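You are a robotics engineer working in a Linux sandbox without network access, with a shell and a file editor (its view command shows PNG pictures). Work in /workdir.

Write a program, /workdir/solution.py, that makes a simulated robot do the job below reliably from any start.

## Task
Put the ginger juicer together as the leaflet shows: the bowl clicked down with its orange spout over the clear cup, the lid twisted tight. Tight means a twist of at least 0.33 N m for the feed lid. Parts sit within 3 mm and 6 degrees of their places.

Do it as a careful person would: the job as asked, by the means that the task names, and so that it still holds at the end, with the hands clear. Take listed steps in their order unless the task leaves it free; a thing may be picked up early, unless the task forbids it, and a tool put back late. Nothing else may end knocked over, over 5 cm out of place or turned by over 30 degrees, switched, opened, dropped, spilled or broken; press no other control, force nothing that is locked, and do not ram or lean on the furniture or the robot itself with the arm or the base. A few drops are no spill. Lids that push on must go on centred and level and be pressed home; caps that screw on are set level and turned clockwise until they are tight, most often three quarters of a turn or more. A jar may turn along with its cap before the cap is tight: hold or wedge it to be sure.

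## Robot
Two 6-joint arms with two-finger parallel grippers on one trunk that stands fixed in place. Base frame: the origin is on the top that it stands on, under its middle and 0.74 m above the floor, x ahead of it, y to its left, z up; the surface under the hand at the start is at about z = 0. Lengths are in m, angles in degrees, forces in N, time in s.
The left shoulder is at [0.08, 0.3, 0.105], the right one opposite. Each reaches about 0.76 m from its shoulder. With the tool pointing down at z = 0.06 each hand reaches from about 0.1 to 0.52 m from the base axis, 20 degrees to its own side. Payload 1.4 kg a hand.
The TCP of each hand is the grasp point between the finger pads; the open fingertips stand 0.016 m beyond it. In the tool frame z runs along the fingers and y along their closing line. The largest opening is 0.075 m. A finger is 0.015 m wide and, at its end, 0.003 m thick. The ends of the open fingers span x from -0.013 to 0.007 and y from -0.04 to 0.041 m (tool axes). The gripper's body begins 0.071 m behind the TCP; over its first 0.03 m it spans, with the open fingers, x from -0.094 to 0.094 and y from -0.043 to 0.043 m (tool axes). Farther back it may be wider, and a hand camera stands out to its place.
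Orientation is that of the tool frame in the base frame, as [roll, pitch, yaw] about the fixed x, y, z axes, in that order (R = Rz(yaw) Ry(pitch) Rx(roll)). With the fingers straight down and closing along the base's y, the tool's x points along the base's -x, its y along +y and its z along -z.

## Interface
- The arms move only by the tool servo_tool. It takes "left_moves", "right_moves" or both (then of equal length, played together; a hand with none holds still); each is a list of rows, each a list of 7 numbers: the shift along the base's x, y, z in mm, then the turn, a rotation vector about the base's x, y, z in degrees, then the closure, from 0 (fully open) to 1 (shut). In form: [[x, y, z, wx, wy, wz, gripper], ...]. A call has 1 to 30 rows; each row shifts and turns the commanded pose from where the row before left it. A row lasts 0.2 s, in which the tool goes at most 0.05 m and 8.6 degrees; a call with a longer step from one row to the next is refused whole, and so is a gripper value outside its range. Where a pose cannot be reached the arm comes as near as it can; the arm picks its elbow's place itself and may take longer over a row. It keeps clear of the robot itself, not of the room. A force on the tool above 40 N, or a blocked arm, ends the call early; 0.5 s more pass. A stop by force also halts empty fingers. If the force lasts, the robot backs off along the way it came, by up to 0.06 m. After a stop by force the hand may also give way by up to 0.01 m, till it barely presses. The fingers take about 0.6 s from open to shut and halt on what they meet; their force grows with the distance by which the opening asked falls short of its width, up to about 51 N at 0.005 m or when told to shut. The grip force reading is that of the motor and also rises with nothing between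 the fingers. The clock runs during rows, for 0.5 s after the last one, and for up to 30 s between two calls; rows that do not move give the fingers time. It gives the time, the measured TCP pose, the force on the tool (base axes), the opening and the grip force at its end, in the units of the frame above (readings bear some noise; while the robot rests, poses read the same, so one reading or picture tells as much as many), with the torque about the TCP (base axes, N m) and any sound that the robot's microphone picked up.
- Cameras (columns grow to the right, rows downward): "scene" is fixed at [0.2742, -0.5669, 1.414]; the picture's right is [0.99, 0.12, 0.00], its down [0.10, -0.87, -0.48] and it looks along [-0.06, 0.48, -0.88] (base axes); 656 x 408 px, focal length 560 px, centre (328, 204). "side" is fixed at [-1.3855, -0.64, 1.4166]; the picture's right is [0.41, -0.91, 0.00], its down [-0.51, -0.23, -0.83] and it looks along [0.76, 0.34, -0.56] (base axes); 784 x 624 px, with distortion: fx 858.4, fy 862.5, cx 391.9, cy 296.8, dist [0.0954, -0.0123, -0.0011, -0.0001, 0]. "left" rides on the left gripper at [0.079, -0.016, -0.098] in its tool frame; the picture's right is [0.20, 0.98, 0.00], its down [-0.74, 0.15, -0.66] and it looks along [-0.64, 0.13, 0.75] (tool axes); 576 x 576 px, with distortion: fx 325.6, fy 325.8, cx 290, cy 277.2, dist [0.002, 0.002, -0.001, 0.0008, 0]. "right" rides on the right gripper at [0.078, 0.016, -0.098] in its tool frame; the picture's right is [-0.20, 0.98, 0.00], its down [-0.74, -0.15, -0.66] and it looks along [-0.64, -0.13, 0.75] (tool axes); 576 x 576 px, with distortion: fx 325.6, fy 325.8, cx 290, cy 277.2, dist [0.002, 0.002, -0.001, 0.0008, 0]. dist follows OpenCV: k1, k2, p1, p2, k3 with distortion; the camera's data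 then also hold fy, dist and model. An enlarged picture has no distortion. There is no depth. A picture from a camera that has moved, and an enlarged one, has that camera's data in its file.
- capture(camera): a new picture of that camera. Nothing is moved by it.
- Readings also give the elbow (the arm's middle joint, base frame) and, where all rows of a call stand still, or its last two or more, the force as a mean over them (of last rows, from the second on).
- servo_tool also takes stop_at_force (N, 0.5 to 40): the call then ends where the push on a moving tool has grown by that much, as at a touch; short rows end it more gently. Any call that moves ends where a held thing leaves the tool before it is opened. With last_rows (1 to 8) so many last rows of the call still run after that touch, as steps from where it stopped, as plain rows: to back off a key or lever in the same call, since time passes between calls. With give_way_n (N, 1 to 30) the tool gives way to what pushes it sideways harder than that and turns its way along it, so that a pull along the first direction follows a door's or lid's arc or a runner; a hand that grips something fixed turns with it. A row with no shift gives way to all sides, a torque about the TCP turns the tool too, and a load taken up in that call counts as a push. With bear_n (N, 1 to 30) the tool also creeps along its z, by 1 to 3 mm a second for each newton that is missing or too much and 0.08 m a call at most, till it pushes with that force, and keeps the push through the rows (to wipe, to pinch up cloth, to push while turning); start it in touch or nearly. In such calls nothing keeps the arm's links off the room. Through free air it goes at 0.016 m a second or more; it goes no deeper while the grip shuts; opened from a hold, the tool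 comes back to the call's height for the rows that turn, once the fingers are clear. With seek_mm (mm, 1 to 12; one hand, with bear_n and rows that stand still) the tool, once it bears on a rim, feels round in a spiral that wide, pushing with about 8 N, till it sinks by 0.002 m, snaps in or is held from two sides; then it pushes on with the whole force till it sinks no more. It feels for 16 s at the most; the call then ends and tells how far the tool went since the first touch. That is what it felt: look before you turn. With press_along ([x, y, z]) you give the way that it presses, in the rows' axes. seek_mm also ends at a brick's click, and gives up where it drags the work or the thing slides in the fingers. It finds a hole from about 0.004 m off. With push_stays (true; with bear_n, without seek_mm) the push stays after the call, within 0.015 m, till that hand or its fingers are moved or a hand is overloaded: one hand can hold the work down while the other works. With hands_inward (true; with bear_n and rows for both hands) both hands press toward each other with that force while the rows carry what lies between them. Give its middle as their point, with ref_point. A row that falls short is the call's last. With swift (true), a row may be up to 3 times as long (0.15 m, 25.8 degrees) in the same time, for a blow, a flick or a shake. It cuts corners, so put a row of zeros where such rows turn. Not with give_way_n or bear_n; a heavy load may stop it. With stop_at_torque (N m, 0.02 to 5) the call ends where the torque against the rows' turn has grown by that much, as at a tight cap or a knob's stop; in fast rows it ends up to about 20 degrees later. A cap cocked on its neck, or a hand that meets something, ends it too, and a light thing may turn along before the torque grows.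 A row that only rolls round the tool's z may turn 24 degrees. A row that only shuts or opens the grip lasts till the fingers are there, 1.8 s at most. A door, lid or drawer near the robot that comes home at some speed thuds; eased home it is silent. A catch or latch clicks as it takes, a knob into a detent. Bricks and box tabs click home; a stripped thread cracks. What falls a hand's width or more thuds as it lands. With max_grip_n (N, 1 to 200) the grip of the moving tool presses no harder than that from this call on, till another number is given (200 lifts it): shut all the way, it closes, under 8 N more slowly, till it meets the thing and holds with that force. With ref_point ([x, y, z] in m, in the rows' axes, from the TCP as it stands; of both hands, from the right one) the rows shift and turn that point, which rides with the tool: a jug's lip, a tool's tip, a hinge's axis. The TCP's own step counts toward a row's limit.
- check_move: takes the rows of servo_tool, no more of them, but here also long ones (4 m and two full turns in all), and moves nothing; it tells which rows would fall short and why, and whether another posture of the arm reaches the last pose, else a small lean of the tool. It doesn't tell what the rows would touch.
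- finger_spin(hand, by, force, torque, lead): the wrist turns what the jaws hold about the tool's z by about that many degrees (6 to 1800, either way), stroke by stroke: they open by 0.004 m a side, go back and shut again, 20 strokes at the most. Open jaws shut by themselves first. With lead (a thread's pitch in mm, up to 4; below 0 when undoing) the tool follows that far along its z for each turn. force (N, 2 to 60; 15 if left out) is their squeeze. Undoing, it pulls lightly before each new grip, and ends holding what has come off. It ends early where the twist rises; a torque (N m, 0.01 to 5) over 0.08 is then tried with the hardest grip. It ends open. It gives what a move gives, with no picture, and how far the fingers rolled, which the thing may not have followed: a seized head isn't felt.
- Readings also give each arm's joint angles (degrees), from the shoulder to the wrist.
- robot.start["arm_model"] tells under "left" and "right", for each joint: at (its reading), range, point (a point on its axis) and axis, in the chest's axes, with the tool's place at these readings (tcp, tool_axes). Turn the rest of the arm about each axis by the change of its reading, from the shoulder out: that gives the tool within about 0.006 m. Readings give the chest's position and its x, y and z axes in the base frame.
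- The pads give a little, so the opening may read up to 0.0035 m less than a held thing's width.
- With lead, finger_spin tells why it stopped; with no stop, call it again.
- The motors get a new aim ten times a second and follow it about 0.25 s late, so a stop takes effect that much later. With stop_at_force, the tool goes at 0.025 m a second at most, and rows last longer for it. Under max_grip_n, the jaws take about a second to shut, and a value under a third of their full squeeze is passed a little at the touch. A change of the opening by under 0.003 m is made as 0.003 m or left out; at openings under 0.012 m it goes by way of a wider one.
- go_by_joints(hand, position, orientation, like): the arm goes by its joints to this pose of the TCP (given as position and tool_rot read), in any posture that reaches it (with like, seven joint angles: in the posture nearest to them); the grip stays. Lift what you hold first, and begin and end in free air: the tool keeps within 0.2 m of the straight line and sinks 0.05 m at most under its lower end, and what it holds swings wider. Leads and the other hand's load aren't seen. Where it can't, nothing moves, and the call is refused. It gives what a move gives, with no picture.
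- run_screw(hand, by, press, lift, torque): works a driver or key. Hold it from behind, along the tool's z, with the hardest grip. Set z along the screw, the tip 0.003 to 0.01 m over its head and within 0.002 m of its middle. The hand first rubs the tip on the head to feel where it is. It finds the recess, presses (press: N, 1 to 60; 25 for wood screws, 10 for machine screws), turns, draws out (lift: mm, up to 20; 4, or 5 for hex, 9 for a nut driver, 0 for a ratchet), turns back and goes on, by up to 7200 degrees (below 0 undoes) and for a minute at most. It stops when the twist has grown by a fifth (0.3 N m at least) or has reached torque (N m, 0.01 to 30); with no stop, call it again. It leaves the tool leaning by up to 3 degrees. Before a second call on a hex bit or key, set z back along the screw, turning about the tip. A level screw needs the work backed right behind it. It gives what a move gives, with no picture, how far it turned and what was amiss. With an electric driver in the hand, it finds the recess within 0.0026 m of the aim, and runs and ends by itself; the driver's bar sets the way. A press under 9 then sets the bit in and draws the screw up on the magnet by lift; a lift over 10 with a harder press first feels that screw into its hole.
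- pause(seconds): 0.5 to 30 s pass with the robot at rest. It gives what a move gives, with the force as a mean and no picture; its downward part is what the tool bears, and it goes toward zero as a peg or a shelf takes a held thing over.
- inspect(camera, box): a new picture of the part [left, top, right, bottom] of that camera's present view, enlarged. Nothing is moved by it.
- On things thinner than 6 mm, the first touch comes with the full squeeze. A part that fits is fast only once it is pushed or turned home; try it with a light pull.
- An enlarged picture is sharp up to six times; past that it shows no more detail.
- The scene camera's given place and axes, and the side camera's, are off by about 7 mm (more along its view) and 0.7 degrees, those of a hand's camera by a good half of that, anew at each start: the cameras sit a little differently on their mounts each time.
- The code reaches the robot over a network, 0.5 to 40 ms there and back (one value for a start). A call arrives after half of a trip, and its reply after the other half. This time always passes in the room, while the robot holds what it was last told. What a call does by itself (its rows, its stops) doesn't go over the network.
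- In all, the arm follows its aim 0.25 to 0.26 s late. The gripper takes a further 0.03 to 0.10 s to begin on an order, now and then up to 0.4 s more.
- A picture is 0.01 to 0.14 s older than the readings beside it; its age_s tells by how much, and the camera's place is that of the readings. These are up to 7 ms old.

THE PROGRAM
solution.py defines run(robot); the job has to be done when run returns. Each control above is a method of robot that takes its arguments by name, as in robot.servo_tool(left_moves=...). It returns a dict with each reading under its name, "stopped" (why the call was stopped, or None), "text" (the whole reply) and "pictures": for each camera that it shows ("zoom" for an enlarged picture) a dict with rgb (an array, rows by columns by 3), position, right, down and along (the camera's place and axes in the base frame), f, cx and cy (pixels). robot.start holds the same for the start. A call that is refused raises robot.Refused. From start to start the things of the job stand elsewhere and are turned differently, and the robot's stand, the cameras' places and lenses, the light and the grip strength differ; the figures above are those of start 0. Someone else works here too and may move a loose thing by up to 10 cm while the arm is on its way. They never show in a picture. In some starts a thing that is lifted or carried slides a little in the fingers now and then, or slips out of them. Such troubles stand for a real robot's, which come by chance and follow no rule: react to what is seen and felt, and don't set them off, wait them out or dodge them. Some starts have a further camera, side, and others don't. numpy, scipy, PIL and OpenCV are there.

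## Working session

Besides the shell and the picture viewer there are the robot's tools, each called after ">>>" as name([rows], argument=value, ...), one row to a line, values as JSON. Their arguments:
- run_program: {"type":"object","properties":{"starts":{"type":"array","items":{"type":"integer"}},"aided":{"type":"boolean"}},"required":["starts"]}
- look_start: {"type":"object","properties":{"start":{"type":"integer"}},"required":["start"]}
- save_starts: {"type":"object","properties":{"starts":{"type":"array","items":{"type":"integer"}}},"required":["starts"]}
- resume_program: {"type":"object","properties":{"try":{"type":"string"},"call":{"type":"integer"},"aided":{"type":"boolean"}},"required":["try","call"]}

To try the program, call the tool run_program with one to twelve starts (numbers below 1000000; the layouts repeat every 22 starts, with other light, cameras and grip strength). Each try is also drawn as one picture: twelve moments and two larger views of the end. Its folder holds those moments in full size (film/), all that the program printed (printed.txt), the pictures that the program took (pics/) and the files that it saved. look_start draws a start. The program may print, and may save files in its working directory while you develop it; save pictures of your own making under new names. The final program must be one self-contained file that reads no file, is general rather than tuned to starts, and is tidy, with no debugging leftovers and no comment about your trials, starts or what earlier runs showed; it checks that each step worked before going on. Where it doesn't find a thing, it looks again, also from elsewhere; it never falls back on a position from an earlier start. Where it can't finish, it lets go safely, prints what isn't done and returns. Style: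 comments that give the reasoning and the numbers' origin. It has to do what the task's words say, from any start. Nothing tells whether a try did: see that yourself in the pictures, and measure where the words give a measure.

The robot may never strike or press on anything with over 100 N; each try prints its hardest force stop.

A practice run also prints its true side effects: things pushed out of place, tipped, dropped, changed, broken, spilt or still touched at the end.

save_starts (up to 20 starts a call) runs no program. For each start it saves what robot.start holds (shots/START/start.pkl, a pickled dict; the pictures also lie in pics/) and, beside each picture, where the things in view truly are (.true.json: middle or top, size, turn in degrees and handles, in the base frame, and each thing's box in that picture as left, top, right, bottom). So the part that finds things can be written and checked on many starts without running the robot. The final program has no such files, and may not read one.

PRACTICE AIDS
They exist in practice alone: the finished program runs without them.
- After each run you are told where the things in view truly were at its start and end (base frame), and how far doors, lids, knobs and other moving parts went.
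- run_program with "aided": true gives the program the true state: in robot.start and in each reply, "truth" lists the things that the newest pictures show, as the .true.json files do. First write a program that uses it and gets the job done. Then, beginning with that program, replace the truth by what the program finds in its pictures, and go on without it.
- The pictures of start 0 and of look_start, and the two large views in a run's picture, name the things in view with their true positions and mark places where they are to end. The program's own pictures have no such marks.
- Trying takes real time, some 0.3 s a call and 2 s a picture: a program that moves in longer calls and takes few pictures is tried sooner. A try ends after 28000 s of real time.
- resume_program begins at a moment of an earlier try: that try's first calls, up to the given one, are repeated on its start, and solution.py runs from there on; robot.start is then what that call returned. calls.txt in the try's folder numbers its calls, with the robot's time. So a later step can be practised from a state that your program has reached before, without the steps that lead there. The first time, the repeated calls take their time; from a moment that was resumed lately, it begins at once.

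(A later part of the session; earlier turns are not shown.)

```bash
cd /workdir/src; cat p3_vision.py p5_scene.py
```

```text
# ---------------------------------------------------------------------------------------------
# Seeing: outlines laid over edges. Edges, unlike colours, stand glare and colour casts.
# ---------------------------------------------------------------------------------------------

MAT = grid(np.arange(0.1, 0.5, 0.02), np.arange(-0.4, 0.5, 0.02), [0])  # points all over the table's mat


def sample(image, pixels):
    """The image's values at any array of (column, row), interpolated."""
    flat = pixels.reshape(-1, 2).astype(np.float32)
    # OpenCV wants the points as a picture of limited size.
    padded = np.vstack([flat, np.zeros((1024 - len(flat) % 1024, 2), np.float32)]).reshape(-1, 1024, 2)
    values = cv2.remap(image, padded, None, cv2.INTER_LINEAR, borderMode=cv2.BORDER_REPLICATE)
    return values.reshape(padded.size // 2, -1)[:len(flat)].reshape(pixels.shape[:-1] + image.shape[2:])


def edge_normals(points, tangents):
    """The direction across an edge in the picture; both arguments in the camera's frame."""
    along = unit(tangents[..., :2] * points[..., 2:] - points[..., :2] * tangents[..., 2:])
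    return along[..., ::-1] * [1, -1]


class View:
    """A hand camera's picture with the arm and the posture that it was taken in."""

    def __init__(self, picture, arm):
        self.arm, self.q = arm, arm.q.copy()
        self.image = cv2.GaussianBlur(picture["rgb"].astype(np.float32), (0, 0), 0.8)
        self.focal = np.array([picture["f"], picture.get("fy", picture["f"])])
        self.centre = np.array([picture["cx"], picture["cy"]]) - 0.5  # pixels are counted from their middles
        self.distortion = picture.get("dist", np.zeros(5))
        self.free = np.ones(self.image.shape[:2], np.uint8)
        self.fields = {}

    @property
    def camera(self):
        return self.arm.camera(self.q)

    def project(self, points):
        """Pixels of points given in the camera's frame."""
        x, y = np.moveaxis(points[..., :2] / np.maximum(points[..., 2:], 1 * MM), -1, 0)
        k1, k2, p1, p2 = self.distortion[:4]
        x, y = np.clip(x, -2, 2), np.clip(y, -2, 2)  # the lens model holds only near the picture
        r2 = x * x + y * y
        gain = 1 + r2 * (k1 + k2 * r2) + 2 * (p1 * y + p2 * x)
        return np.stack([x * gain + p2 * r2, y * gain + p1 * r2], -1) * self.focal + self.centre

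    def blank_out(self, width, balls):
        """Marks what the camera's own gripper and the given balls cover."""
        to_camera = inverse(self.arm.mount)
        pieces = [finger[k:k + 2].reshape(-1, 3) for finger in finger_corners(width) for k in range(len(FINGER) - 1)]
        pieces.append(grid([-93, 8], [-65, 65], [-58, -110]) * MM)
        for piece in pieces:
            hull = cv2.convexHull(self.project(carry(to_camera, piece)).astype(np.int32))
            cv2.fillConvexPoly(self.free, hull, 0)
        centres = carry(inverse(self.camera), balls[:, :3])
        for centre, pixel, radius in zip(centres, self.project(centres), balls[:, 3] + 8 * MM):
            if centre[2] > 0.45 * length(centre):
                cv2.circle(self.free, pixel.astype(int).tolist(), int(self.focal[0] * radius / centre[2]), 0, -1)
        rim = 2 * int(self.focal[0] * 0.012) + 1  # 1.5 mm at the fingertips
        self.free = cv2.erode(self.free, np.ones((rim, rim), np.uint8))
        self.free[:4] = self.free[-4:] = self.free[:, :4] = self.free[:, -4:] = 0

    def leaving_out(self, poses):
        """The same picture with these things blanked out, so that their edges mislead no search."""
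        view = copy(self)
        view.free = self.free.copy()
        for name in poses.keys() & BULK.keys():
            for tube in BULK[name] + np.array([0, 0, 0, 6, -3, 5]) * MM:  # grown by the cameras' errors
                points = carry(inverse(self.camera) @ poses[name], points_on([tube]))
                if (points[:, 2] > 20 * MM).all():
                    cv2.fillConvexPoly(view.free, cv2.convexHull(self.project(points).astype(np.int32)), 0)
        return view

    def shows(self, pixels):
        column, row = np.moveaxis(np.clip(pixels, 0, np.array(self.free.shape[::-1]) - 1).astype(int), -1, 0)
        return self.free[row, column] > 0

    def colours(self, points):
        """The colours at those of the points that the picture shows, over its mean colour (against a cast)."""
        pixels = self.project(carry(inverse(self.camera), points))
        return sample(self.image, pixels[self.shows(pixels)]) / self.image.mean((0, 1))

    def off_colour(self, points):
        """From 0 to 1: how unlike the bare mat's hue the picture is at the points; and which of them it shows."""
        pixels = self.project(carry(inverse(self.camera), np.vstack([points, MAT])))
        colours, shown = sample(self.image, pixels) + 1, self.shows(pixels)
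        hues, count = colours / colours.sum(1, keepdims=True), len(points)
        if shown[count:].sum() < 30:
            return np.zeros((2, count))
        # Shade and grain change the hue by about 0.01, the clear cup by 0.025.
        change = length(hues[:count] - np.median(hues[count:][shown[count:]], axis=0))
        return np.array([np.minimum(change / 0.025, 1) ** 2, np.ones(count)]) * shown[:count]

    def agreement(self, points, tangents, blur):
        """From -1 to 1: how well edges within `blur` pixels run along the given ones."""
        level = max(0, round(2 * np.log2(blur)))
        if level not in self.fields:
            gx, gy = (cv2.Sobel(self.image, cv2.CV_32F, k, 1 - k, scale=1 / 8) for k in (1, 0))
            xx, xy, yy = (gx * gx).sum(2), (gx * gy).sum(2), (gy * gy).sum(2)
            # The doubled angle makes light-dark and dark-light alike. Slopes over 3 grey levels a
            # pixel, which is above the grain, all count the same, so that clear parts show too.
            field = np.dstack([xx - yy, 2 * xy]) / (xx + yy + 3.0 ** 2)[..., None]
            # Kept as bytes, since some twenty views with eight levels each are in use at a time.
            self.fields[level] = (127.5 + 127 * cv2.GaussianBlur(field, (0, 0), 2 ** (level / 2))).astype(np.uint8)
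        pixels = self.project(points)
        nx, ny = np.moveaxis(edge_normals(points, tangents), -1, 0)
        field = sample(self.fields[level], pixels) / 127 - 1
        return field[..., 0] * (nx * nx - ny * ny) + field[..., 1] * 2 * nx * ny, self.shows(pixels)

    def nearest_edges(self, pixels, normals, tints, scale):
        """For each pixel the way to the best edge along its outward normal, and a weight from 0 to 1."""
        steps = np.arange(-np.ceil(2.5 * scale) - 2, np.ceil(2.5 * scale) + 2.5)
        beside = np.array([-1.5, 0, 1.5])[:, None] * (normals[:, ::-1] * [-1, 1])[:, None, None]
        strip = sample(self.image, pixels[:, None, None] + steps[:, None, None] * normals[:, None, None] + beside)
        change = (strip[:, 2:].mean(2) - strip[:, :-2].mean(2)) / 2
        slope = length(change)
        before, here, after = slope[:, :-2], slope[:, 1:-1], slope[:, 2:]
        sideways = length(strip[:, 2:-2, 2] - strip[:, 2:-2, 0]) / 3
        peak = (here > before) & (here >= after) & (sideways < here / 2)
        offset = steps[2:-2] + peak * (before - after) / np.minimum(2 * (before - 2 * here + after), -1e-6)
        # A solid body's silhouette is a strong edge at which its tint drops; this tells apart the
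        # many close edges of rims. Other edges only have to stand above the grain.
        needed = np.where(tints.any(1), 7.0, 3.0)[:, None]
        weight = peak * here ** 2 / (here ** 2 + needed ** 2) * np.exp(-(offset / scale) ** 2 / 2)
        weight[(change[:, 1:-1] * tints[:, None]).sum(2) > 0] *= 0.1
        return (offset * weight ** 2).sum(1) / ((weight ** 2).sum(1) + 1e-9), weight.max(1)


def outline(name, poses, camera, step):
    """Those edges of a thing that nothing in poses hides, in its own frame.

    Gives points, tangents (turned so that edge_normals points out of the body), tints and worth.
    A crease within a solid body may show or not, as the light falls, and so is worth less.
    """
    eye = camera[:3, 3]
    local_eye = carry(inverse(poses[name]), eye[None])[0]
    edges = [body.edges(local_eye, step) for body in SHAPES[name]]
    points, tangents, normals, silhouette = map(np.concatenate, zip(*edges))
    tints = np.repeat([body.tint for body in SHAPES[name]], [len(edge[0]) for edge in edges], axis=0)
    worth = np.where(silhouette | ~tints.any(1), 1.0, 0.3)
    tangents[(np.cross(tangents, points - local_eye) * normals).sum(1) < 0] *= -1
    off_surface = carry(poses[name], points + 0.4 * MM * normals)
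    seen = (off_surface - eye) @ camera[:3, 2] > 30 * MM
    for other, pose in poses.items():
        # A cup's flank that shows within 4 mm of the motor's own, stronger edge would be mistaken for that.
        probes = carry(poses[name], points + 4 * MM * normals) if other == "base" and "cup" in name else off_surface
        local = carry(inverse(pose), np.vstack([probes, eye]))
        for body in SHAPES[other]:
            seen[seen] = ~body.hides(local[:-1][seen], local[-1])
    return points[seen], tangents[seen], (tints * silhouette[:, None])[seen], worth[seen]


def scan(views, name, poses, moves, blur):
    """Scores the thing's pose in poses after each of the moves (frames, in its own axes).

    blur (m) is how far an edge may be off and still count. The score is the mean agreement of
    the edges in view, pulled toward 0 where less than one whole outline is seen.
    """
    total, seen = np.zeros(len(moves)), np.zeros(len(moves))
    for view in views:
        camera = view.camera
        to_camera = inverse(camera) @ poses[name]
        middle = carry(to_camera, np.array([[0, 0, 40 * MM]]))[0]
        if middle[2] < 0.3 * length(middle):
            continue
        points, tangents, _, worth = outline(name, poses, camera, 10 * MM)
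        if len(points) == 0:
            continue
        T = to_camera @ moves
        value, shown = view.agreement(carry(T, points), tangents @ np.swapaxes(T[:, :3, :3], 1, 2),
                                      blur * view.focal[0] / middle[2])
        total += (value * shown) @ worth / worth.sum()
        seen += shown @ worth / worth.sum()
    return total / (seen + 0.3)


@dataclass
class Fit:
    poses: dict        # of all things, the fitted ones updated
    support: dict      # for each thing, the share of its edges in view that the pictures bear out
    seen: dict         # for each thing, how many whole outlines the pictures show
    information: dict  # for each fitted thing, the inverse covariance of its twist


def fit(views, poses, loose, anchors=(), reach=4 * MM, camera_spread=spread(1.0, 0.2)):
    """Moves the things in loose (name: standard deviations in its axes) onto the pictures' edges.

    The anchors stay put and only tell the cameras' own small errors; those of the arm model are
    about 1 mm and 0.2 degrees. Each round matches edges and takes a Gauss-Newton step, while the
    matching distance shrinks from reach to about a pixel.
    """
    stations = list({(view.arm.name, *view.q): view.camera for view in views}.items())
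    slot = {key: 6 * k for k, key in enumerate([*loose, *dict(stations)])}
    prior = np.concatenate([*loose.values()] + [camera_spread] * len(stations)) ** -2.0
    state, now = np.zeros(len(prior)), dict(poses)
    for distance in np.r_[np.geomspace(reach, 0.4 * MM, 8), 0.4 * MM]:
        H, g = np.diag(prior), -prior * state
        hits, counts, seen = ({name: 0.0 for name in [*loose, *anchors]} for _ in range(3))
        for view in views:
            k = slot[(view.arm.name, *view.q)]
            camera = view.camera @ twist(state[k:k + 6])
            for name in hits:
                T = inverse(camera) @ now[name]
                edges = outline(name, now, camera, max(2.5 * MM, 4 * length(T[:3, 3]) / view.focal[0]))
                shown = view.shows(view.project(carry(T, edges[0])))
                if shown.sum() < 8:
                    continue
                own, tangents, tints, worth = (column[shown] for column in edges)
                points = carry(T, own)
                pixels, normals = view.project(points), edge_normals(points, tangents @ T[:3, :3].T)
                per_metre = view.focal[0] / np.median(points[:, 2])
                offset, weight = view.nearest_edges(pixels, normals, tints, np.hypot(0.6, distance * per_metre))
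                weight *= worth
                hits[name], counts[name] = hits[name] + weight.sum(), counts[name] + worth.sum()
                seen[name] += shown.mean()
                # How the edge moves across itself when its point moves, in pixels a metre.
                pull = np.c_[normals, -(normals * points[:, :2]).sum(1) / points[:, 2]] * view.focal[0] / points[:, 2:]
                J = np.zeros((len(points), len(state)))
                J[:, k:k + 6] = -np.c_[pull, np.cross(points, pull)]
                if name in loose:
                    pull = pull @ T[:3, :3]
                    J[:, slot[name]:slot[name] + 6] = np.c_[pull, np.cross(own, pull)]
                # Neighbouring points err together: by about half a pixel and 0.3 mm, six at a time.
                weight = weight / (6 * (0.5 ** 2 + (0.3 * MM * per_metre) ** 2))
                H += J.T @ (J * weight[:, None])
                g += J.T @ (weight * offset)
        state += np.linalg.solve(H, g)
        now.update({name: poses[name] @ twist(state[slot[name]:slot[name] + 6]) for name in loose})
    covariance = np.linalg.inv(H)
    return Fit(now, {name: hits[name] / max(counts[name], 1) for name in hits}, seen,
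               {name: np.linalg.inv(covariance[slot[name]:, slot[name]:][:6, :6]) for name in loose})


# The fingers' edges as the hand camera sees them: x, distance out from the pad, z (tool frame).
FINGER_OUTLINE = np.array([(-36, 0.6, -21.5), (-6, -0.7, 13), (8, -0.7, 15.5), (7.7, 1.9, 13.5),
                           (8, 6.4, -12.5), (7.8, 21.5, -48), (4.7, 24.7, -54)]) * MM


def find_mount(views, width):
    """Where the camera truly sits on its gripper, told by the fingers in its own pictures."""
    sides = np.diff(FINGER_OUTLINE, axis=0)
    points = np.vstack([FINGER_OUTLINE[:-1] + u * sides for u in np.arange(0.05, 1, 0.1)]) + [0, width / 2, 0]
    tangents = np.tile(sides, (10, 1))
    points, tangents = np.vstack([points, points * [1, -1, 1]]), np.vstack([tangents, tangents * [1, -1, 1]])
    mount = camera_mount(views[0].arm.side)
    for step, across, along in ((1.5 * MM, 6, 13), (0.4 * MM, 3, 5)):
        mounts = mount @ frame(p=step * grid(*(np.arange(-n, n + 1) for n in (across, across, along))))
        score = sum(view.agreement(carry(inverse(mounts), points), tangents @ mount[:3, :3], 1.5)[0].mean(1)
                    for view in views)
        mount = mounts[score.argmax()]
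    return mount


# ---------------------------------------------------------------------------------------------
# Finding the things
# ---------------------------------------------------------------------------------------------

TABLE = np.array([(0.0, -0.55), (0.58, 0.55)])  # the part of the top that the hands reach
LEAFLET_AREA = np.array([(0.44, -0.3), (0.64, 0.4)])
ON_TABLE = spread((10, 10, 0.3), (0, 0, 0))     # how a round thing on the table may differ from a guess
UPRIGHT = np.eye(4)[None]


def loose_spread(name, shift, tilt):
    """How far a part may be from a guess (mm, degrees). Only the bowl shows which way it is turned."""
    return spread(shift, (tilt, tilt, 3 * (name == "bowl")))


def on_axis(pose, poses):
    """Those things that are stacked with one at this pose."""
    return {name: T for name, T in poses.items() if name in BULK and length((T - pose)[:2, 3]) < 20 * MM}


def candidates(views, name, area, count, attitudes=UPRIGHT, heights=(0,), free=None):
    """The likeliest poses of a thing within an area of the table, 20 mm or more apart; free tells possible places."""
    # Within a tile of 0.1 m the thing's outline hardly changes, so it is worked out once a tile.
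    moves = frame(p=grid(*[np.arange(-0.05, 0.05, 4.8 * MM)] * 2, heights))
    tiles = np.ceil((area[1] - area[0]) / 0.1 - 1e-6).astype(int)
    found = []
    for steps in grid(*(np.arange(n) - (n - 1) / 2 for n in tiles)):
        tile = frame(p=[*(area.mean(0) + 0.1 * steps), 0])
        shifts = moves[free((tile @ moves)[:, :3, 3])] if free else moves
        for attitude in attitudes if len(shifts) else ():
            scores = scan(views, name, {name: tile @ attitude}, inverse(attitude) @ shifts @ attitude, 3 * MM)
            found += [(scores[k], tile @ shifts[k], attitude) for k in np.argsort(-scores)[:60] if scores[k] > 0]
    kept = []
    for _, place, attitude in sorted(found, key=lambda item: -item[0]):
        if len(kept) < count and all(length((place - other)[:2, 3]) >= 20 * MM for other, _ in kept):
            kept.append((place, attitude))
    return [place @ attitude for place, attitude in kept]


def on_its_side(name):
    """The attitudes of a part that has tipped over: it rests so that its middle is lowest."""
    radius, z = np.vstack([body.profile for body in SHAPES[name][:2]]).T
    angles = np.arange(70, 96) * DEG
    heights = (np.outer(np.sin(angles), radius) - np.outer(np.cos(angles), z - height_of(name) / 2)).max(1)
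    lying = frame(spin(1, angles[heights.argmin()]), heights.min() * UP) @ inverse(middle_of(name))
    return frame(spin(2, np.arange(0, 360, 15) * DEG)) @ lying


def end_for_end(name, pose):
    """The pose after half a turn about the plumb line through the part's middle."""
    plumb = frame(p=(pose @ middle_of(name))[:3, 3])
    return turned(plumb, np.pi) @ inverse(plumb) @ pose


def over_its_place(views, name, shape, known):
    """The likeliest poses of a part that has fallen into its place, or has stuck on the way there."""
    shifts, leans = np.arange(-16, 17, 8) * MM, np.arange(-20, 21, 10) * DEG
    moves = middle_of(name) @ twist(grid(shifts, shifts, [0], leans, leans, [0])) @ inverse(middle_of(name))
    poses = raised(place_of(name, known["base"]), np.arange(0, 71, 7) * MM)
    scores = np.array([scan(views, shape, {**known, shape: pose}, moves, 3 * MM) for pose in poses])
    return [poses[k] @ moves[scores[k].argmax()] for k in np.argsort(-scores.max(1))[:4]]


def around(point, reach):
    return np.array([point[:2] - reach, point[:2] + reach])


def facing_orange(views, pose, spots):
    """The pose or its half turn, whichever puts the spots (own frame) on orange; None if that is unclear."""
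    shares = []
    for T in (pose, turned(pose, np.pi)):
        red, _, blue = np.vstack([view.colours(carry(T, spots)) for view in views]).T
        shares.append(np.mean(red > 1.5 * blue + 0.1) if len(red) else 0.0)
    return turned(pose, np.pi * np.argmax(shares)) if abs(shares[0] - shares[1]) > 0.2 else None


def room_at(points, poses):
    """The distance from the points to the nearest thing; a hollow one counts as full."""
    tubes = Room.bulk_of(poses)
    tubes[:, 6] *= tubes[:, 6] > 0.1
    return Room.distance(points, tubes)


def room_for(name, places, poses):
    """The gap between a part set down at these places and what else stands on the table."""
    return room_at(places + 10 * MM * UP, poses) - BULK[name][:, 3].max()


def find(views, name, known, area, fallen=False):
    """Seeks a thing in the area, clear of the known ones; its pose or None.

    It stands upright on the table, unless it may have fallen.
    """
    def may_stand(places):
        return room_for(name, places, known) > -12 * MM

    def may_lie(places):
        unlike, shown = np.sum([view.off_colour(places + 25 * MM * UP) for view in bare], axis=0)
        clear = (room_at(places + 35 * MM * UP, known) > 10 * MM) & (places[:, 0] < known["leaflet"][0, 3] - 20 * MM)
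        return clear & (unlike > 0.3 * (shown + 0.5))

    def fits(views, guesses, loose, credit=1.0):
        for guess in guesses:
            result = fit(views, {**known, shape: guess}, {shape: loose}, camera_spread=spread(1.5, 0.3))
            support, seen = credit * result.support[shape], result.seen[shape]
            # In well seen things the support is 0.32 or more if they are true, 0.24 at most if they are false.
            if support > 0.29 and seen > 1.3:
                yield support * min(seen, 3) ** 0.5, result.poses[shape]

    shape = "round of the bowl" if name == "bowl" else name
    blanked = [view.leaving_out(on_axis(known["base"], known)) for view in views]
    if name == "leaflet":
        guesses = candidates(blanked, shape, area, 5, frame(spin(2, np.arange(-8, 9, 2) * DEG)))
        found = list(fits(views, guesses, spread((15, 15, 1), (0, 0, 3))))
    else:
        guesses = candidates(blanked, shape, area, 12 if name == "juice cup" else 5, free=may_stand)
        found = [(merit, pose) for merit, pose in fits(views, guesses, ON_TABLE) if may_stand(pose[:3, 3])]
    if fallen:
        # With more ways to lie and to move, a false fit gains more support. So all known things
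        # are blanked out, and only what differs from the mat in colour is looked into.
        bare = [view.leaving_out({**STAND, **known}) for view in views]
        guesses = candidates(bare, shape, area, 6, [*on_its_side(name), upside_down(name)], free=may_lie)
        guesses += [end_for_end(name, guess) for guess in guesses]
        found += fits(bare, guesses, spread(10, (8, 8, 0)), credit=0.9)
        found += fits(views, over_its_place(views, name, shape, known), spread(10, (8, 8, 0)), credit=0.9)
    if not found:
        return None
    pose = max(found, key=lambda item: item[0])[1]
    if name != "bowl":
        return pose
    pose = max(turned(pose, np.arange(0, 180, 3) * DEG),
               key=lambda T: scan(blanked, "spouts", {"spouts": T}, np.eye(4)[None], 2 * MM)[0])
    pose = fit(views, {**known, name: pose}, {name: loose_spread(name, 2, 0)}).poses[name]
    return facing_orange(views, pose, grid(np.arange(66, 96, 4), [0], [10]) * MM)


def sight_base(view, area):
    """The base's frame in the camera's, with its information matrix, from one picture; or None.

    The camera may be off by 6 degrees, so the base may seem to float and to lean. First its round
    motor is sought, then its turn and lean about the collar.
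    """
    collar = frame(p=(0, 0, 0.12))
    leans = collar @ twist(np.c_[np.zeros((75, 3)), grid(*[np.arange(-6, 7, 3)] * 2, [-3, 0, 3]) * DEG]) @ inverse(collar)

    def refined(pose):
        return fit([view], {"base": pose}, {"base": spread(30, 6)}, reach=8 * MM, camera_spread=spread(0, 0))

    def merit(result):
        return result.support["base"] * min(result.seen["base"], 0.6)

    fits = []
    for motor in candidates([view], "motor", area, 3, heights=np.arange(-30, 31, 15) * MM):
        poses = turned(motor, np.arange(0, 180, 9) * DEG)
        scores = np.array([scan([view], "base", {"base": pose}, leans, 4 * MM) for pose in poses])
        k, m = np.unravel_index(scores.argmax(), scores.shape)
        fits.append(refined(poses[k] @ leans[m]))
    if not fits:
        return None
    # A fit can catch on the wrong one of two close rims; nudging it shakes it loose.
    for nudge in np.vstack([np.eye(6)[2:5], -np.eye(6)[2:5]]) * spread(12, 4):
        fits.append(refined(max(fits, key=merit).poses["base"] @ collar @ twist(nudge) @ inverse(collar)))
    best = max(fits, key=merit)
    if best.support["base"] < 0.52 or best.seen["base"] < 0.5:  # true fits reach 0.57, false ones 0.5
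        return None
    return inverse(view.camera) @ best.poses["base"], best.information["base"]


def calibrate(arms, sightings):
    """Fits the arms' errors and the base's place to all sightings; returns the base's frame.

    The base looks the same after half a turn, so each sighting is taken the nearer way round.
    """
    first = standing(sightings[0][0].camera @ sightings[0][1])
    terms = []
    for view, relative, information in sightings:
        half = frame(spin(2, np.pi * (abs(wrap(heading(view.camera @ relative) - heading(first))) > np.pi / 2)))
        covariance = np.linalg.inv(information) + np.diag(spread(1.0, 0.15) ** 2)
        terms.append((view, inverse(relative), half, np.linalg.inv(np.linalg.cholesky(covariance))))

    def misfits(x):
        for arm, errors in zip(arms, x[3:].reshape(2, -1)):
            arm.errors = errors * ERROR_SIZES
        base = first @ frame(spin(2, x[2] * DEG), (x[0] * MM, x[1] * MM, 0))
        return base, np.array([whiten @ untwist(back @ inverse(view.camera) @ base @ half)
                               for view, back, half, whiten in terms])

    def residuals(x):
        misfit = misfits(x)[1]
        # A false sighting must not drag the rest along.
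        return np.r_[(misfit / (1 + length(misfit)[:, None] ** 2 / 25) ** 0.25).ravel(), x[:3] / 1000, x[3:]]

    start = np.r_[0, 0, 0, np.concatenate([arm.errors / ERROR_SIZES for arm in arms])]
    return misfits(least_squares(residuals, start, max_nfev=25).x)[0]
```

```bash
cd /workdir/src; cat p4_arm.py p6_plan.py
```

```text
# ---------------------------------------------------------------------------------------------
# An arm: where it truly is, and how to make its soft joints go somewhere
# ---------------------------------------------------------------------------------------------

# Each joint is a spring from its reading to its command. The rates (N m/rad) come from pressing
# on the table; SLACK is how far friction lets a joint trail its command.
STIFFNESS = np.array([80, 80, 80, 10, 10, 10])
SLACK = np.array([0.33, 0.70, 0.80, 0.85, 0.62, 0.52]) * DEG
# The arm model's unknowns and their usual sizes: six joint zeros, the gripper's seat, the foot's seat.
ERROR_SIZES = np.r_[np.array([1.5, 1.5, 1.5, 3, 3, 3]) * DEG, spread(4, 0.5), spread(8, 1.0)]
SLIDE_MARGIN = 12 * MM  # a carried part may slide this far in the fingers between two looks at it


class Arm:
    def __init__(self, robot, name):
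        self.robot, self.name, self.side = robot, name, 1 if name == "left" else -1
        self.errors = np.zeros(len(ERROR_SIZES))
        self.mount = camera_mount(self.side)
        self.heard = ""
        self.read(robot.start)
        self.window = View(robot.start["pictures"][name], self)  # tells what the fingers leave of the camera's view
        self.window.blank_out(FULL_WIDTH, np.zeros((0, 4)))
        self.command = self.q.copy()
        self.closure, self.grip_force = 0.0, 200
        self.held, self.grip = None, None  # the part in the hand, and its frame in the tool's
        self.lead = np.array([-SLACK, SLACK])  # command less reading while a joint runs down or up

    def read(self, reply):
        # The tool's pose is given with finer figures than the joints are.
        R = Rotation.from_euler("xyz", reply[self.name + "_tool_rot"], degrees=True).as_matrix()
        self.q = posture_for(self.side, frame(R, reply[self.name + "_position"]))
        self.width = reply[self.name + "_width"]
        self.force, self.moment = np.array(reply[self.name + "_wrist_force"]), np.array(reply[self.name + "_moment"])
        self.heard += "".join(line for line in reply["text"].splitlines() if line.startswith("heard"))

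    def seats(self):
        at_foot = frame(p=foot(self.side))
        return at_foot @ twist(self.errors[12:]) @ inverse(at_foot), twist(self.errors[6:12])

    def links(self, q):
        under, beyond = self.seats()
        *arm, tool = (under @ T for T in link_frames(self.side, q + self.errors[:6]))
        return *arm, tool @ beyond

    def tool(self, q=None):
        return self.links(self.q if q is None else q)[-1]

    def camera(self, q=None):
        return self.tool(q) @ self.mount

    def load(self):
        """The frame of the held part."""
        return self.tool() @ self.grip

    def posture(self, tool):
        """The readings at which the tool truly is at this frame."""
        under, beyond = self.seats()
        return posture_for(self.side, inverse(under) @ tool @ inverse(beyond)) - self.errors[:6]

    def balls(self, q, hand):
        """The centres and radii of the links' balls, then of the given ones of the hand."""
        groups = (*LINK_BALLS, hand)
        centres = np.concatenate([carry(T, balls[:, :3]) for T, balls in zip(self.links(q), groups)], -2)
        return centres, np.concatenate([balls[:, 3] for balls in groups])

    def hand(self):
        """The balls of the gripper and of what it holds."""
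        load = carry(self.grip, points_on(BULK[self.held.name])) if self.held else np.zeros((0, 3))
        return np.vstack([hand_balls(self.side, self.width), np.c_[load, np.full(len(load), SLIDE_MARGIN)]])

    def bend(self, q, force, point):
        """How far the commands must lie beyond q for the hand to push with force at point (tool frame)."""
        moved = carry(self.tool(q[..., None, :] + 1e-4 * np.eye(7, 6)), point[None])[..., 0, :]
        return (moved[..., :6, :] - moved[..., 6:, :]) @ force / 1e-4 / STIFFNESS

    def play(self, commands, rest=0, pace=1.0):
        """Runs through commanded postures, then stands for `rest` rows of 0.2 s."""
        path = [self.command]
        for goal in commands:
            probe = link_frames(self.side, np.linspace(path[-1], goal, 11))[-1]
            rate = 10 * untwist(inverse(probe[:-1]) @ probe[1:])
            # 30 mm and 6 degrees a row are two thirds of what is allowed.
            count = max(length(rate[:, :3]).max() / (30 * MM), length(rate[:, 3:]).max() / (6 * DEG)) / pace
            path += list(np.linspace(path[-1], goal, int(count) + 2)[1:])
        path = np.array(path + [path[-1]] * rest)
        T = link_frames(self.side, path)[-1]
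        turns = Rotation.from_matrix(T[1:, :3, :3] @ np.swapaxes(T[:-1, :3, :3], 1, 2)).as_rotvec()
        rows = np.c_[np.diff(T[:, :3, 3], axis=0) / MM, turns / DEG, np.full(len(turns), self.closure)]
        for first in range(0, len(rows), 30):
            reply = self.robot.servo_tool(**{self.name + "_moves": rows[first:first + 30].tolist()},
                                          max_grip_n=self.grip_force)
            self.read(reply)
            self.command = path[min(first + 30, len(rows))]
            if reply["stopped"] or "out of reach" in reply["text"]:
                self.take_stock(reply)
                raise Trouble(f"the {self.name} arm was stopped: {reply['stopped'] or 'out of reach'}")
        return reply

    def take_stock(self, reply):
        """Rows count from the commanded pose, which no reading tells; this sets it to the present one."""
        self.command = self.q.copy()
        try:
            self.read(self.robot.go_by_joints(hand=self.name, position=reply[self.name + "_position"],
                                              orientation=reply[self.name + "_tool_rot"],
                                              like=reply[self.name + "_joint angles"]))
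        except self.robot.Refused:
            pass  # after a stop the command lies near the present pose anyway

    def glide(self, postures, push=0.0, learn=True, rest=4, pace=1.0):
        """Follows postures closely by commanding each joint ahead by its friction and its load.

        push (N) is a further downward force at the held part's axis, or at the fingertips.
        """
        path = np.vstack([self.q, postures])
        steps = np.diff(path, axis=0)
        # A joint with next to nothing to do is left stuck in the middle of its slack.
        way = np.sign(steps) * (abs(path[-1] - path[0]) + abs(steps) > 0.12 * DEG)
        lead = np.where(way == 0, self.lead.mean(0), np.where(way > 0, self.lead[1], self.lead[0]))
        point = self.grip[:3, 3] if self.held else np.array([0, 0, FINGER[0, 0]])
        weight = self.held.weight if self.held else 0.0
        lead = lead + self.bend(path[1:], (weight - push) * UP, point)
        # At the start and at each corner, a row only takes up the slack, so that all joints set off together.
        corner = np.r_[True, (unit(steps[1:]) * unit(steps[:-1])).sum(1) < 0.9]
        commands = np.stack([path[:-1] + lead, path[1:] + lead], 1)[np.c_[corner, np.ones_like(corner)]]
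        reply = self.play(commands, rest, pace)
        if learn:
            # A joint stops 0.2 degrees to either side by chance, so only part of a miss is learnt.
            miss = np.clip(path[-1] - self.q, -0.7 * DEG, 0.7 * DEG) * (abs(path[-1] - path[0]) > 0.4 * DEG)
            self.lead += miss * np.where([way[-1] < 0, way[-1] > 0], 0.35, 0.15)
        return reply

    def line(self, goal, step=8 * MM):
        """Postures along the straight way to a tool frame."""
        start = self.tool()
        way = untwist(inverse(start) @ goal)
        count = int(max(length(way[:3]) / step, length(way[3:]) / (3 * DEG))) + 1
        postures = self.posture(start @ twist(np.outer(np.arange(1, count + 1) / count, way)))
        if (joint_room(postures) < -2 * DEG).any():
            raise NoWay(f"the {self.name} arm cannot go straight to {goal[:3, 3].round(3)}")
        return postures

    def over(self, tool, height):
        """The posture straight over a tool frame: at this height, or as near to it as the joints allow."""
        postures = self.posture(raised(tool, np.linspace(1, 0, 21) * height))
        return postures[np.minimum(joint_room(postures), 3 * DEG).argmax()]

    def carry_to(self, pose, **options):
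        self.glide(self.line(pose @ inverse(self.grip)), **options)

    def holds(self):
        """Whether the opening is still that of the held part; the pads give by up to 3.5 mm."""
        expected = self.held.width * MM
        return max(expected - 3.5 * MM, 1.2 * MM) < self.width < expected + 4 * MM

    def open_to(self, width):
        self.closure = float(np.clip(1 - width / FULL_WIDTH, 0, 1))
        self.play([], rest=6)

    def shut(self, force):
        self.closure, self.grip_force = 1.0, force
        self.play([], rest=9)


# ---------------------------------------------------------------------------------------------
# Keeping clear
# ---------------------------------------------------------------------------------------------

# What stands over 0.6 m from the base is not surveyed; a press of 0.16 m may be among it.
NEIGHBOURS = np.array([(0, 0, 600, 2000, 0, 170)]) * MM
# The loose things are at most 0.10 m tall. Travel stays above that, so that it does not matter
# if someone has moved one; only straight ways up and down go lower.
DECK = 0.10
TRAVEL_MARGIN = 15 * MM
PARKED = np.array([-50, 5, 75, 60, 90, 0]) * DEG  # high and swung outward, clear of the other arm's work


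class Room:
    """What one arm has to keep clear of."""

    def __init__(self, arm, other, poses, floor=0.0):
        self.arm, self.floor, self.leaflet = arm, floor, poses.get("leaflet")
        self.tubes = self.bulk_of(poses)
        self.pits = np.zeros((0, 2))  # places around which the floor is lowered to the table
        self.others = np.zeros((0, 3)), np.zeros(0)
        if other:
            self.add(other, other.q, other.hand())

    @staticmethod
    def bulk_of(poses):
        """All tubes, each as a point on its axis, that axis, and its radii and ends."""
        groups = [(BULK[name], T) for name, T in {**STAND, **poses}.items() if name in BULK]
        if "base" in poses:
            groups.append((NEIGHBOURS, poses["base"]))
        return np.vstack([np.c_[carry(T, tubes[:, :3] * [1, 1, 0]), np.tile(T[:3, 2], (len(tubes), 1)), tubes[:, 2:]]
                          for tubes, T in groups])

    def add(self, other, q, hand):
        """Adds the other arm in a posture; its small balls are thinned out and grown to match."""
        centres, radii = other.balls(q, hand)
        _, kept = np.unique(np.c_[np.round(centres / (25 * MM)), radii], axis=0, return_index=True)
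        self.others = (np.vstack([self.others[0], centres[kept]]),
                       np.r_[self.others[1], np.maximum(radii[kept], 12 * MM)])

    @staticmethod
    def distance(points, tubes):
        origins, axes, (inner, outer, low, high) = tubes[:, :3], tubes[:, 3:6], tubes[:, 6:].T
        z = points @ axes.T - (origins * axes).sum(1)
        radius = np.sqrt(np.maximum(squared_distances(points, origins) - z * z, 0))
        across = np.maximum(radius - outer, np.where(inner > 0, inner - radius, -1))
        along = np.maximum(z - high, low - z)
        outside = np.hypot(np.maximum(across, 0), np.maximum(along, 0))
        return (outside + np.minimum(np.maximum(across, along), 0)).min(-1)

    def distance_to_leaflet(self, points):
        """The leaflet is a tent. Until it is found, all that is far out and as low counts as one."""
        height = LEAFLET_SLOPE * MM * np.cos(LEAFLET_LEAN)
        if self.leaflet is None:
            return np.maximum(0.48 - points[..., 0], points[..., 2] - height)
        x, y, z = np.moveaxis(carry(inverse(self.leaflet), points), -1, 0)
        beside = np.minimum(abs(y) - LEAFLET_WIDTH * MM / 2, 0.47 - abs(y))  # the next one in the row may follow
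        return np.maximum(np.maximum(z * np.sin(LEAFLET_LEAN) - x * np.cos(LEAFLET_LEAN), z - height), beside)

    @staticmethod
    def distance_to_balls(points, centres, radii):
        return (np.sqrt(squared_distances(points, centres)) - radii).min(-1, initial=1.0)

    def clearance(self, postures, hand):
        """The least gap in each of the postures; negative where it is out of the joints' range."""
        gaps = np.full(len(postures), -1.0)
        valid = np.flatnonzero(joint_room(postures) > -2 * DEG)
        upper = len(LINK_BALLS[0])
        for chunk in np.array_split(valid, len(valid) // 100 + 1):
            centres, radii = self.arm.balls(postures[chunk], hand)
            # The robot's own guard stops an arm up to 35 mm short of the other one.
            gap = np.minimum(self.distance_to_balls(centres, *self.others) - 35 * MM, self.distance_to_leaflet(centres))
            # The upper arm stands on its foot and cannot come down onto anything.
            rest = centres[:, upper:]
            in_pit = (length(rest[..., None, :2] - self.pits) < 0.13).any(-1)
            height = rest[..., 2] - np.where(in_pit, 0, self.floor)
            gap[:, upper:] = np.minimum(gap[:, upper:], np.minimum(self.distance(rest, self.tubes), height))
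            own = self.distance_to_balls(centres[:, -len(hand):], centres[:, :upper + 1], radii[:upper + 1])
            gap[:, -len(hand):] = np.minimum(gap[:, -len(hand):], own)
            gaps[chunk] = (gap - radii).min(-1)
        return gaps

    def route(self, goal, rng):
        """Waypoints from the arm's posture to goal: two random trees that grow toward each other."""
        arm, hand = self.arm, self.arm.hand()
        ends = np.array([arm.q, goal])
        # An end under the floor lies at a spot that has just been looked at.
        low = carry(arm.tool(ends), hand[:, :3])[..., 2].min(1) < self.floor + TRAVEL_MARGIN
        self.pits = arm.tool(ends)[low, :2, 3]
        margin = min(TRAVEL_MARGIN, self.clearance(ends, hand).min() - 2 * MM)
        level = bool(arm.held) and lean(arm.tool(ends) @ arm.grip).max() < 20 * DEG  # what is upright stays so

        def farthest(start, end):
            """The last posture before anything is in the way, and whether that is the end."""
            way = np.linspace(start, end, int(abs(end - start).max() / (1.5 * DEG)) + 2)
            good = self.clearance(way, hand) > margin
            if level:
                good &= lean(arm.tool(way) @ arm.grip) < 25 * DEG
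            return (end, True) if good.all() else (way[max(good.argmin() - 3, 0)], False)

        trees = [[[ends[0]]], [[ends[1]]]]  # each node is kept as the whole way from its root
        target = goal
        for count in range(300):
            near = [min(tree, key=lambda way: length(way[-1] - target)) for tree in trees]
            reached = [farthest(way[-1], target) for way in near]
            if all(done for _, done in reached):
                way = near[0] + [target] + near[1][::-1]
                waypoints, at = [], 0
                while at < len(way) - 1:
                    at = next(k for k in range(len(way) - 1, at, -1) if k == at + 1 or farthest(way[at], way[k])[1])
                    waypoints.append(way[at])
                return np.array(waypoints)
            for tree, way, (q, _) in zip(trees, near, reached):
                tree.append(way + [q])
            target = self.random_posture(ends, hand, level, min(0.3 + count / 60, 2.0), margin, rng)
        raise NoWay(f"no free way for the {arm.name} arm")

    def random_posture(self, ends, hand, level, boldness, margin, rng):
        arm = self.arm
        q = ends[0] + rng.random((30, 1)) * (ends[1] - ends[0]) + rng.normal(size=(30, 6)) * 20 * DEG * boldness
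        if level:
            part = arm.tool(q) @ arm.grip
            q = arm.posture(frame(spin(2, heading(part)), part[:, :3, 3]) @ inverse(arm.grip))
        q = q[(joint_room(q) > 3 * DEG) & (self.clearance(q, hand) > margin)]
        return q[0] if len(q) else ends[1]


# ---------------------------------------------------------------------------------------------
# Choosing an arm and a grip
# ---------------------------------------------------------------------------------------------

TURNS = np.arange(0, 360, 10) * DEG
FINGERTIP = np.array([FINGER[0, 2], 0, FINGER[0, 0]])  # the corner that is lowest in a tilted grip


def grips_for(part):
    """The part's frame in the tool's, for each tilt and side (rows) and each way round (columns).

    The wrist cannot point the fingers straight down above z = 0.15, so nearly all grips are
    tilted. From one column to the next the hand goes clockwise round the part.
    """
    tilt, side = grid(np.arange(0, part.tilt + 1, 5), (-1, 1) if part.wall else (0,)).T
    R = tool_axes(0, tilt * DEG)
    # The pads have to span the part's widest place: in a steep grip, the fingertip's corner goes 8 mm beyond it.
    corner = np.c_[np.interp(tilt, (70, 90), (-2, 8)), side * part.wall, np.full(len(tilt), part.tips)] * MM
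    grips = turned(inverse(frame(R, corner - R @ FINGERTIP))[:, None], TURNS)
    return grips @ upside_down(part.name) if part.by_foot else grips


def apart_from(name, poses):
    return {other: T for other, T in poses.items() if other != name}


def headroom(part, pose, poses):
    """How far the hand has to rise from this pose, with the part or without, to be clear of all under it."""
    under = [T[2, 3] + height_of(name) for name, T in on_axis(pose, apart_from(part.name, poses)).items()]
    loaded = max([DECK, *under]) - lowest(part.name, pose) + SLIDE_MARGIN
    return max(loaded, height_of(part.name) - part.tips * MM) + TRAVEL_MARGIN + 3 * MM


def short_of(part, pose):
    """The pose, shifted so that fingers placed for it are 12 mm short of the part.

    They come along its axis, or from above where they are to span a part that lies on its side.
    """
    if tipped(pose) and not part.wall:
        return raised(pose, BULK[part.name][:, 3].max() + 20 * MM)
    return pose @ frame(p=(height_of(part.name) - (part.tips - 12) * MM) * UP)


def rate_grips(arm, other, part, pose, grips, poses):
    """From 0 to 1: how freely the arm can come to the part at this pose and lift it. Below 0 it cannot."""
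    poses = {**poses, part.name: pose}
    stages = np.vstack([[short_of(part, pose)], raised(pose, np.array([0, 0.4, 1]) * headroom(part, pose, poses))])
    postures = arm.posture(stages @ inverse(grips).reshape(-1, 1, 4, 4))
    merit = np.minimum(joint_room(postures) / (20 * DEG) - 0.1, 1.0)
    # On the table the first part of the way up will do at a pinch; from there a free way is sought.
    least = np.array([-1, -1, -1, 0.2 if lowest(part.name, pose) < 5 * MM else -1])
    hand = hand_balls(arm.side, part.opening * MM)
    # By their design the fingertips fit between the part and what it sits in.
    apart = {thing: T for thing, T in poses.items() if thing not in on_axis(pose, poses)}
    for things, balls in ((apart, hand), (poses, hand[hand[:, 2] < -20 * MM])):
        good = np.flatnonzero(np.maximum(merit, least).min(1) > 0)
        gaps = Room(arm, other, things).clearance(postures[good].reshape(-1, 6), balls).reshape(-1, len(stages))
        merit[good] = np.minimum(merit[good], (gaps - 5 * MM) / (15 * MM))
    return np.maximum(merit, least).min(1).reshape(grips.shape[:-2])


def rate_both(arms, part, pose, poses):
    """The merits of all grips at a pose: by arm, row and column."""
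    return np.array([rate_grips(arm, other, part, pose, grips_for(part), poses) for arm, other in (arms, arms[::-1])])


def within(merit, columns):
    """The least merit over that many columns to either side."""
    return np.min([np.roll(merit, k, -1) for k in range(-columns, columns + 1)], axis=0)


def carrying(part, taking, setting):
    """The merits of the grips for a carry, from those at its two ends."""
    if part.name != "bowl":  # all the others may end any way round
        setting = setting.max(-1, keepdims=True)
    # Of equally free grips the one is best that is least tilted and has the most to spare at both ends.
    merit = np.minimum(taking, setting)
    return merit + (merit > 0) * merit * (0.2 * (taking + setting) + 0.3 * np.cos(np.pi - lean(grips_for(part))))


def best_grip(arms, part, merit):
    k, row, column = np.unravel_index(merit.argmax(), merit.shape)
    return arms[k], grips_for(part)[row, column]


def free_places(name, poses, attitudes=UPRIGHT):
    """Poses on the table near the juicer where a part could rest with room for the fingers, the roomiest first."""
    places = grid(np.arange(0.12, 0.46, 0.02), poses["base"][1, 3] + np.arange(-0.34, 0.35, 0.02), [0])
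    gaps = room_for(name, places, apart_from(name, poses))
    kept = []
    while not kept or gaps.max() > (50 if name == "bowl" else 20) * MM:  # the bowl's spouts stand out by 42 mm
        kept.append(places[gaps.argmax()])
        gaps[length(places - kept[-1]) < 0.06] = 0
    return (frame(p=kept)[:, None] @ attitudes).reshape(-1, 4, 4)


def plan(arms, part, poses):
    """How to get a part to its place: the way to hold it, the arm, the grip and the stopover (or None).

    Where no grip serves both ends, the part is set down on the way and taken anew. One that has
    tipped over may first have to be laid on its side so that it points a better way.
    """
    name, attitudes = part.name, UPRIGHT
    if tipped(poses[name]):
        part = TIPPED[name]
        if name != "bowl":  # its spouts keep it from lying in a known way
            attitudes = np.vstack([UPRIGHT, on_its_side(name)[::2]])
    hold, taking = part, rate_both(arms, part, poses[name], poses)
    setting = within(rate_both(arms, part, place_of(name, poses["base"]), poses), part.swing)
    best, stopover = carrying(part, taking, setting), None
    if taking.max() <= 0 and tipped(poses[name]) and name in BY_THE_FOOT:
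        hold = BY_THE_FOOT[name]
        taking = rate_both(arms, hold, poses[name], poses)
    needed = max(best.max() + 0.2, 0)  # a stopover has to be worth its while
    for place in free_places(name, poses, attitudes) if taking.max() > 0 and best.max() < 0.3 else ():
        leaving = rate_both(arms, hold, place, poses)
        retaking = leaving if hold is part else rate_both(arms, part, place, poses)
        for k in range(len(TURNS) if name == "bowl" else 1):
            first = carrying(hold, taking, np.roll(leaving, k, -1))
            merit = min(first.max(), carrying(part, np.roll(retaking, k, -1), setting).max())
            if merit > needed:
                best, stopover, needed = first, turned(place, TURNS[k]), merit
        if needed > (0.8 if attitudes is UPRIGHT else 0.3):
            break
    if best.max() <= 0:
        raise NoWay(f"no grip is free for the {name}")
    return hold, *best_grip(arms, hold, best), stopover
```

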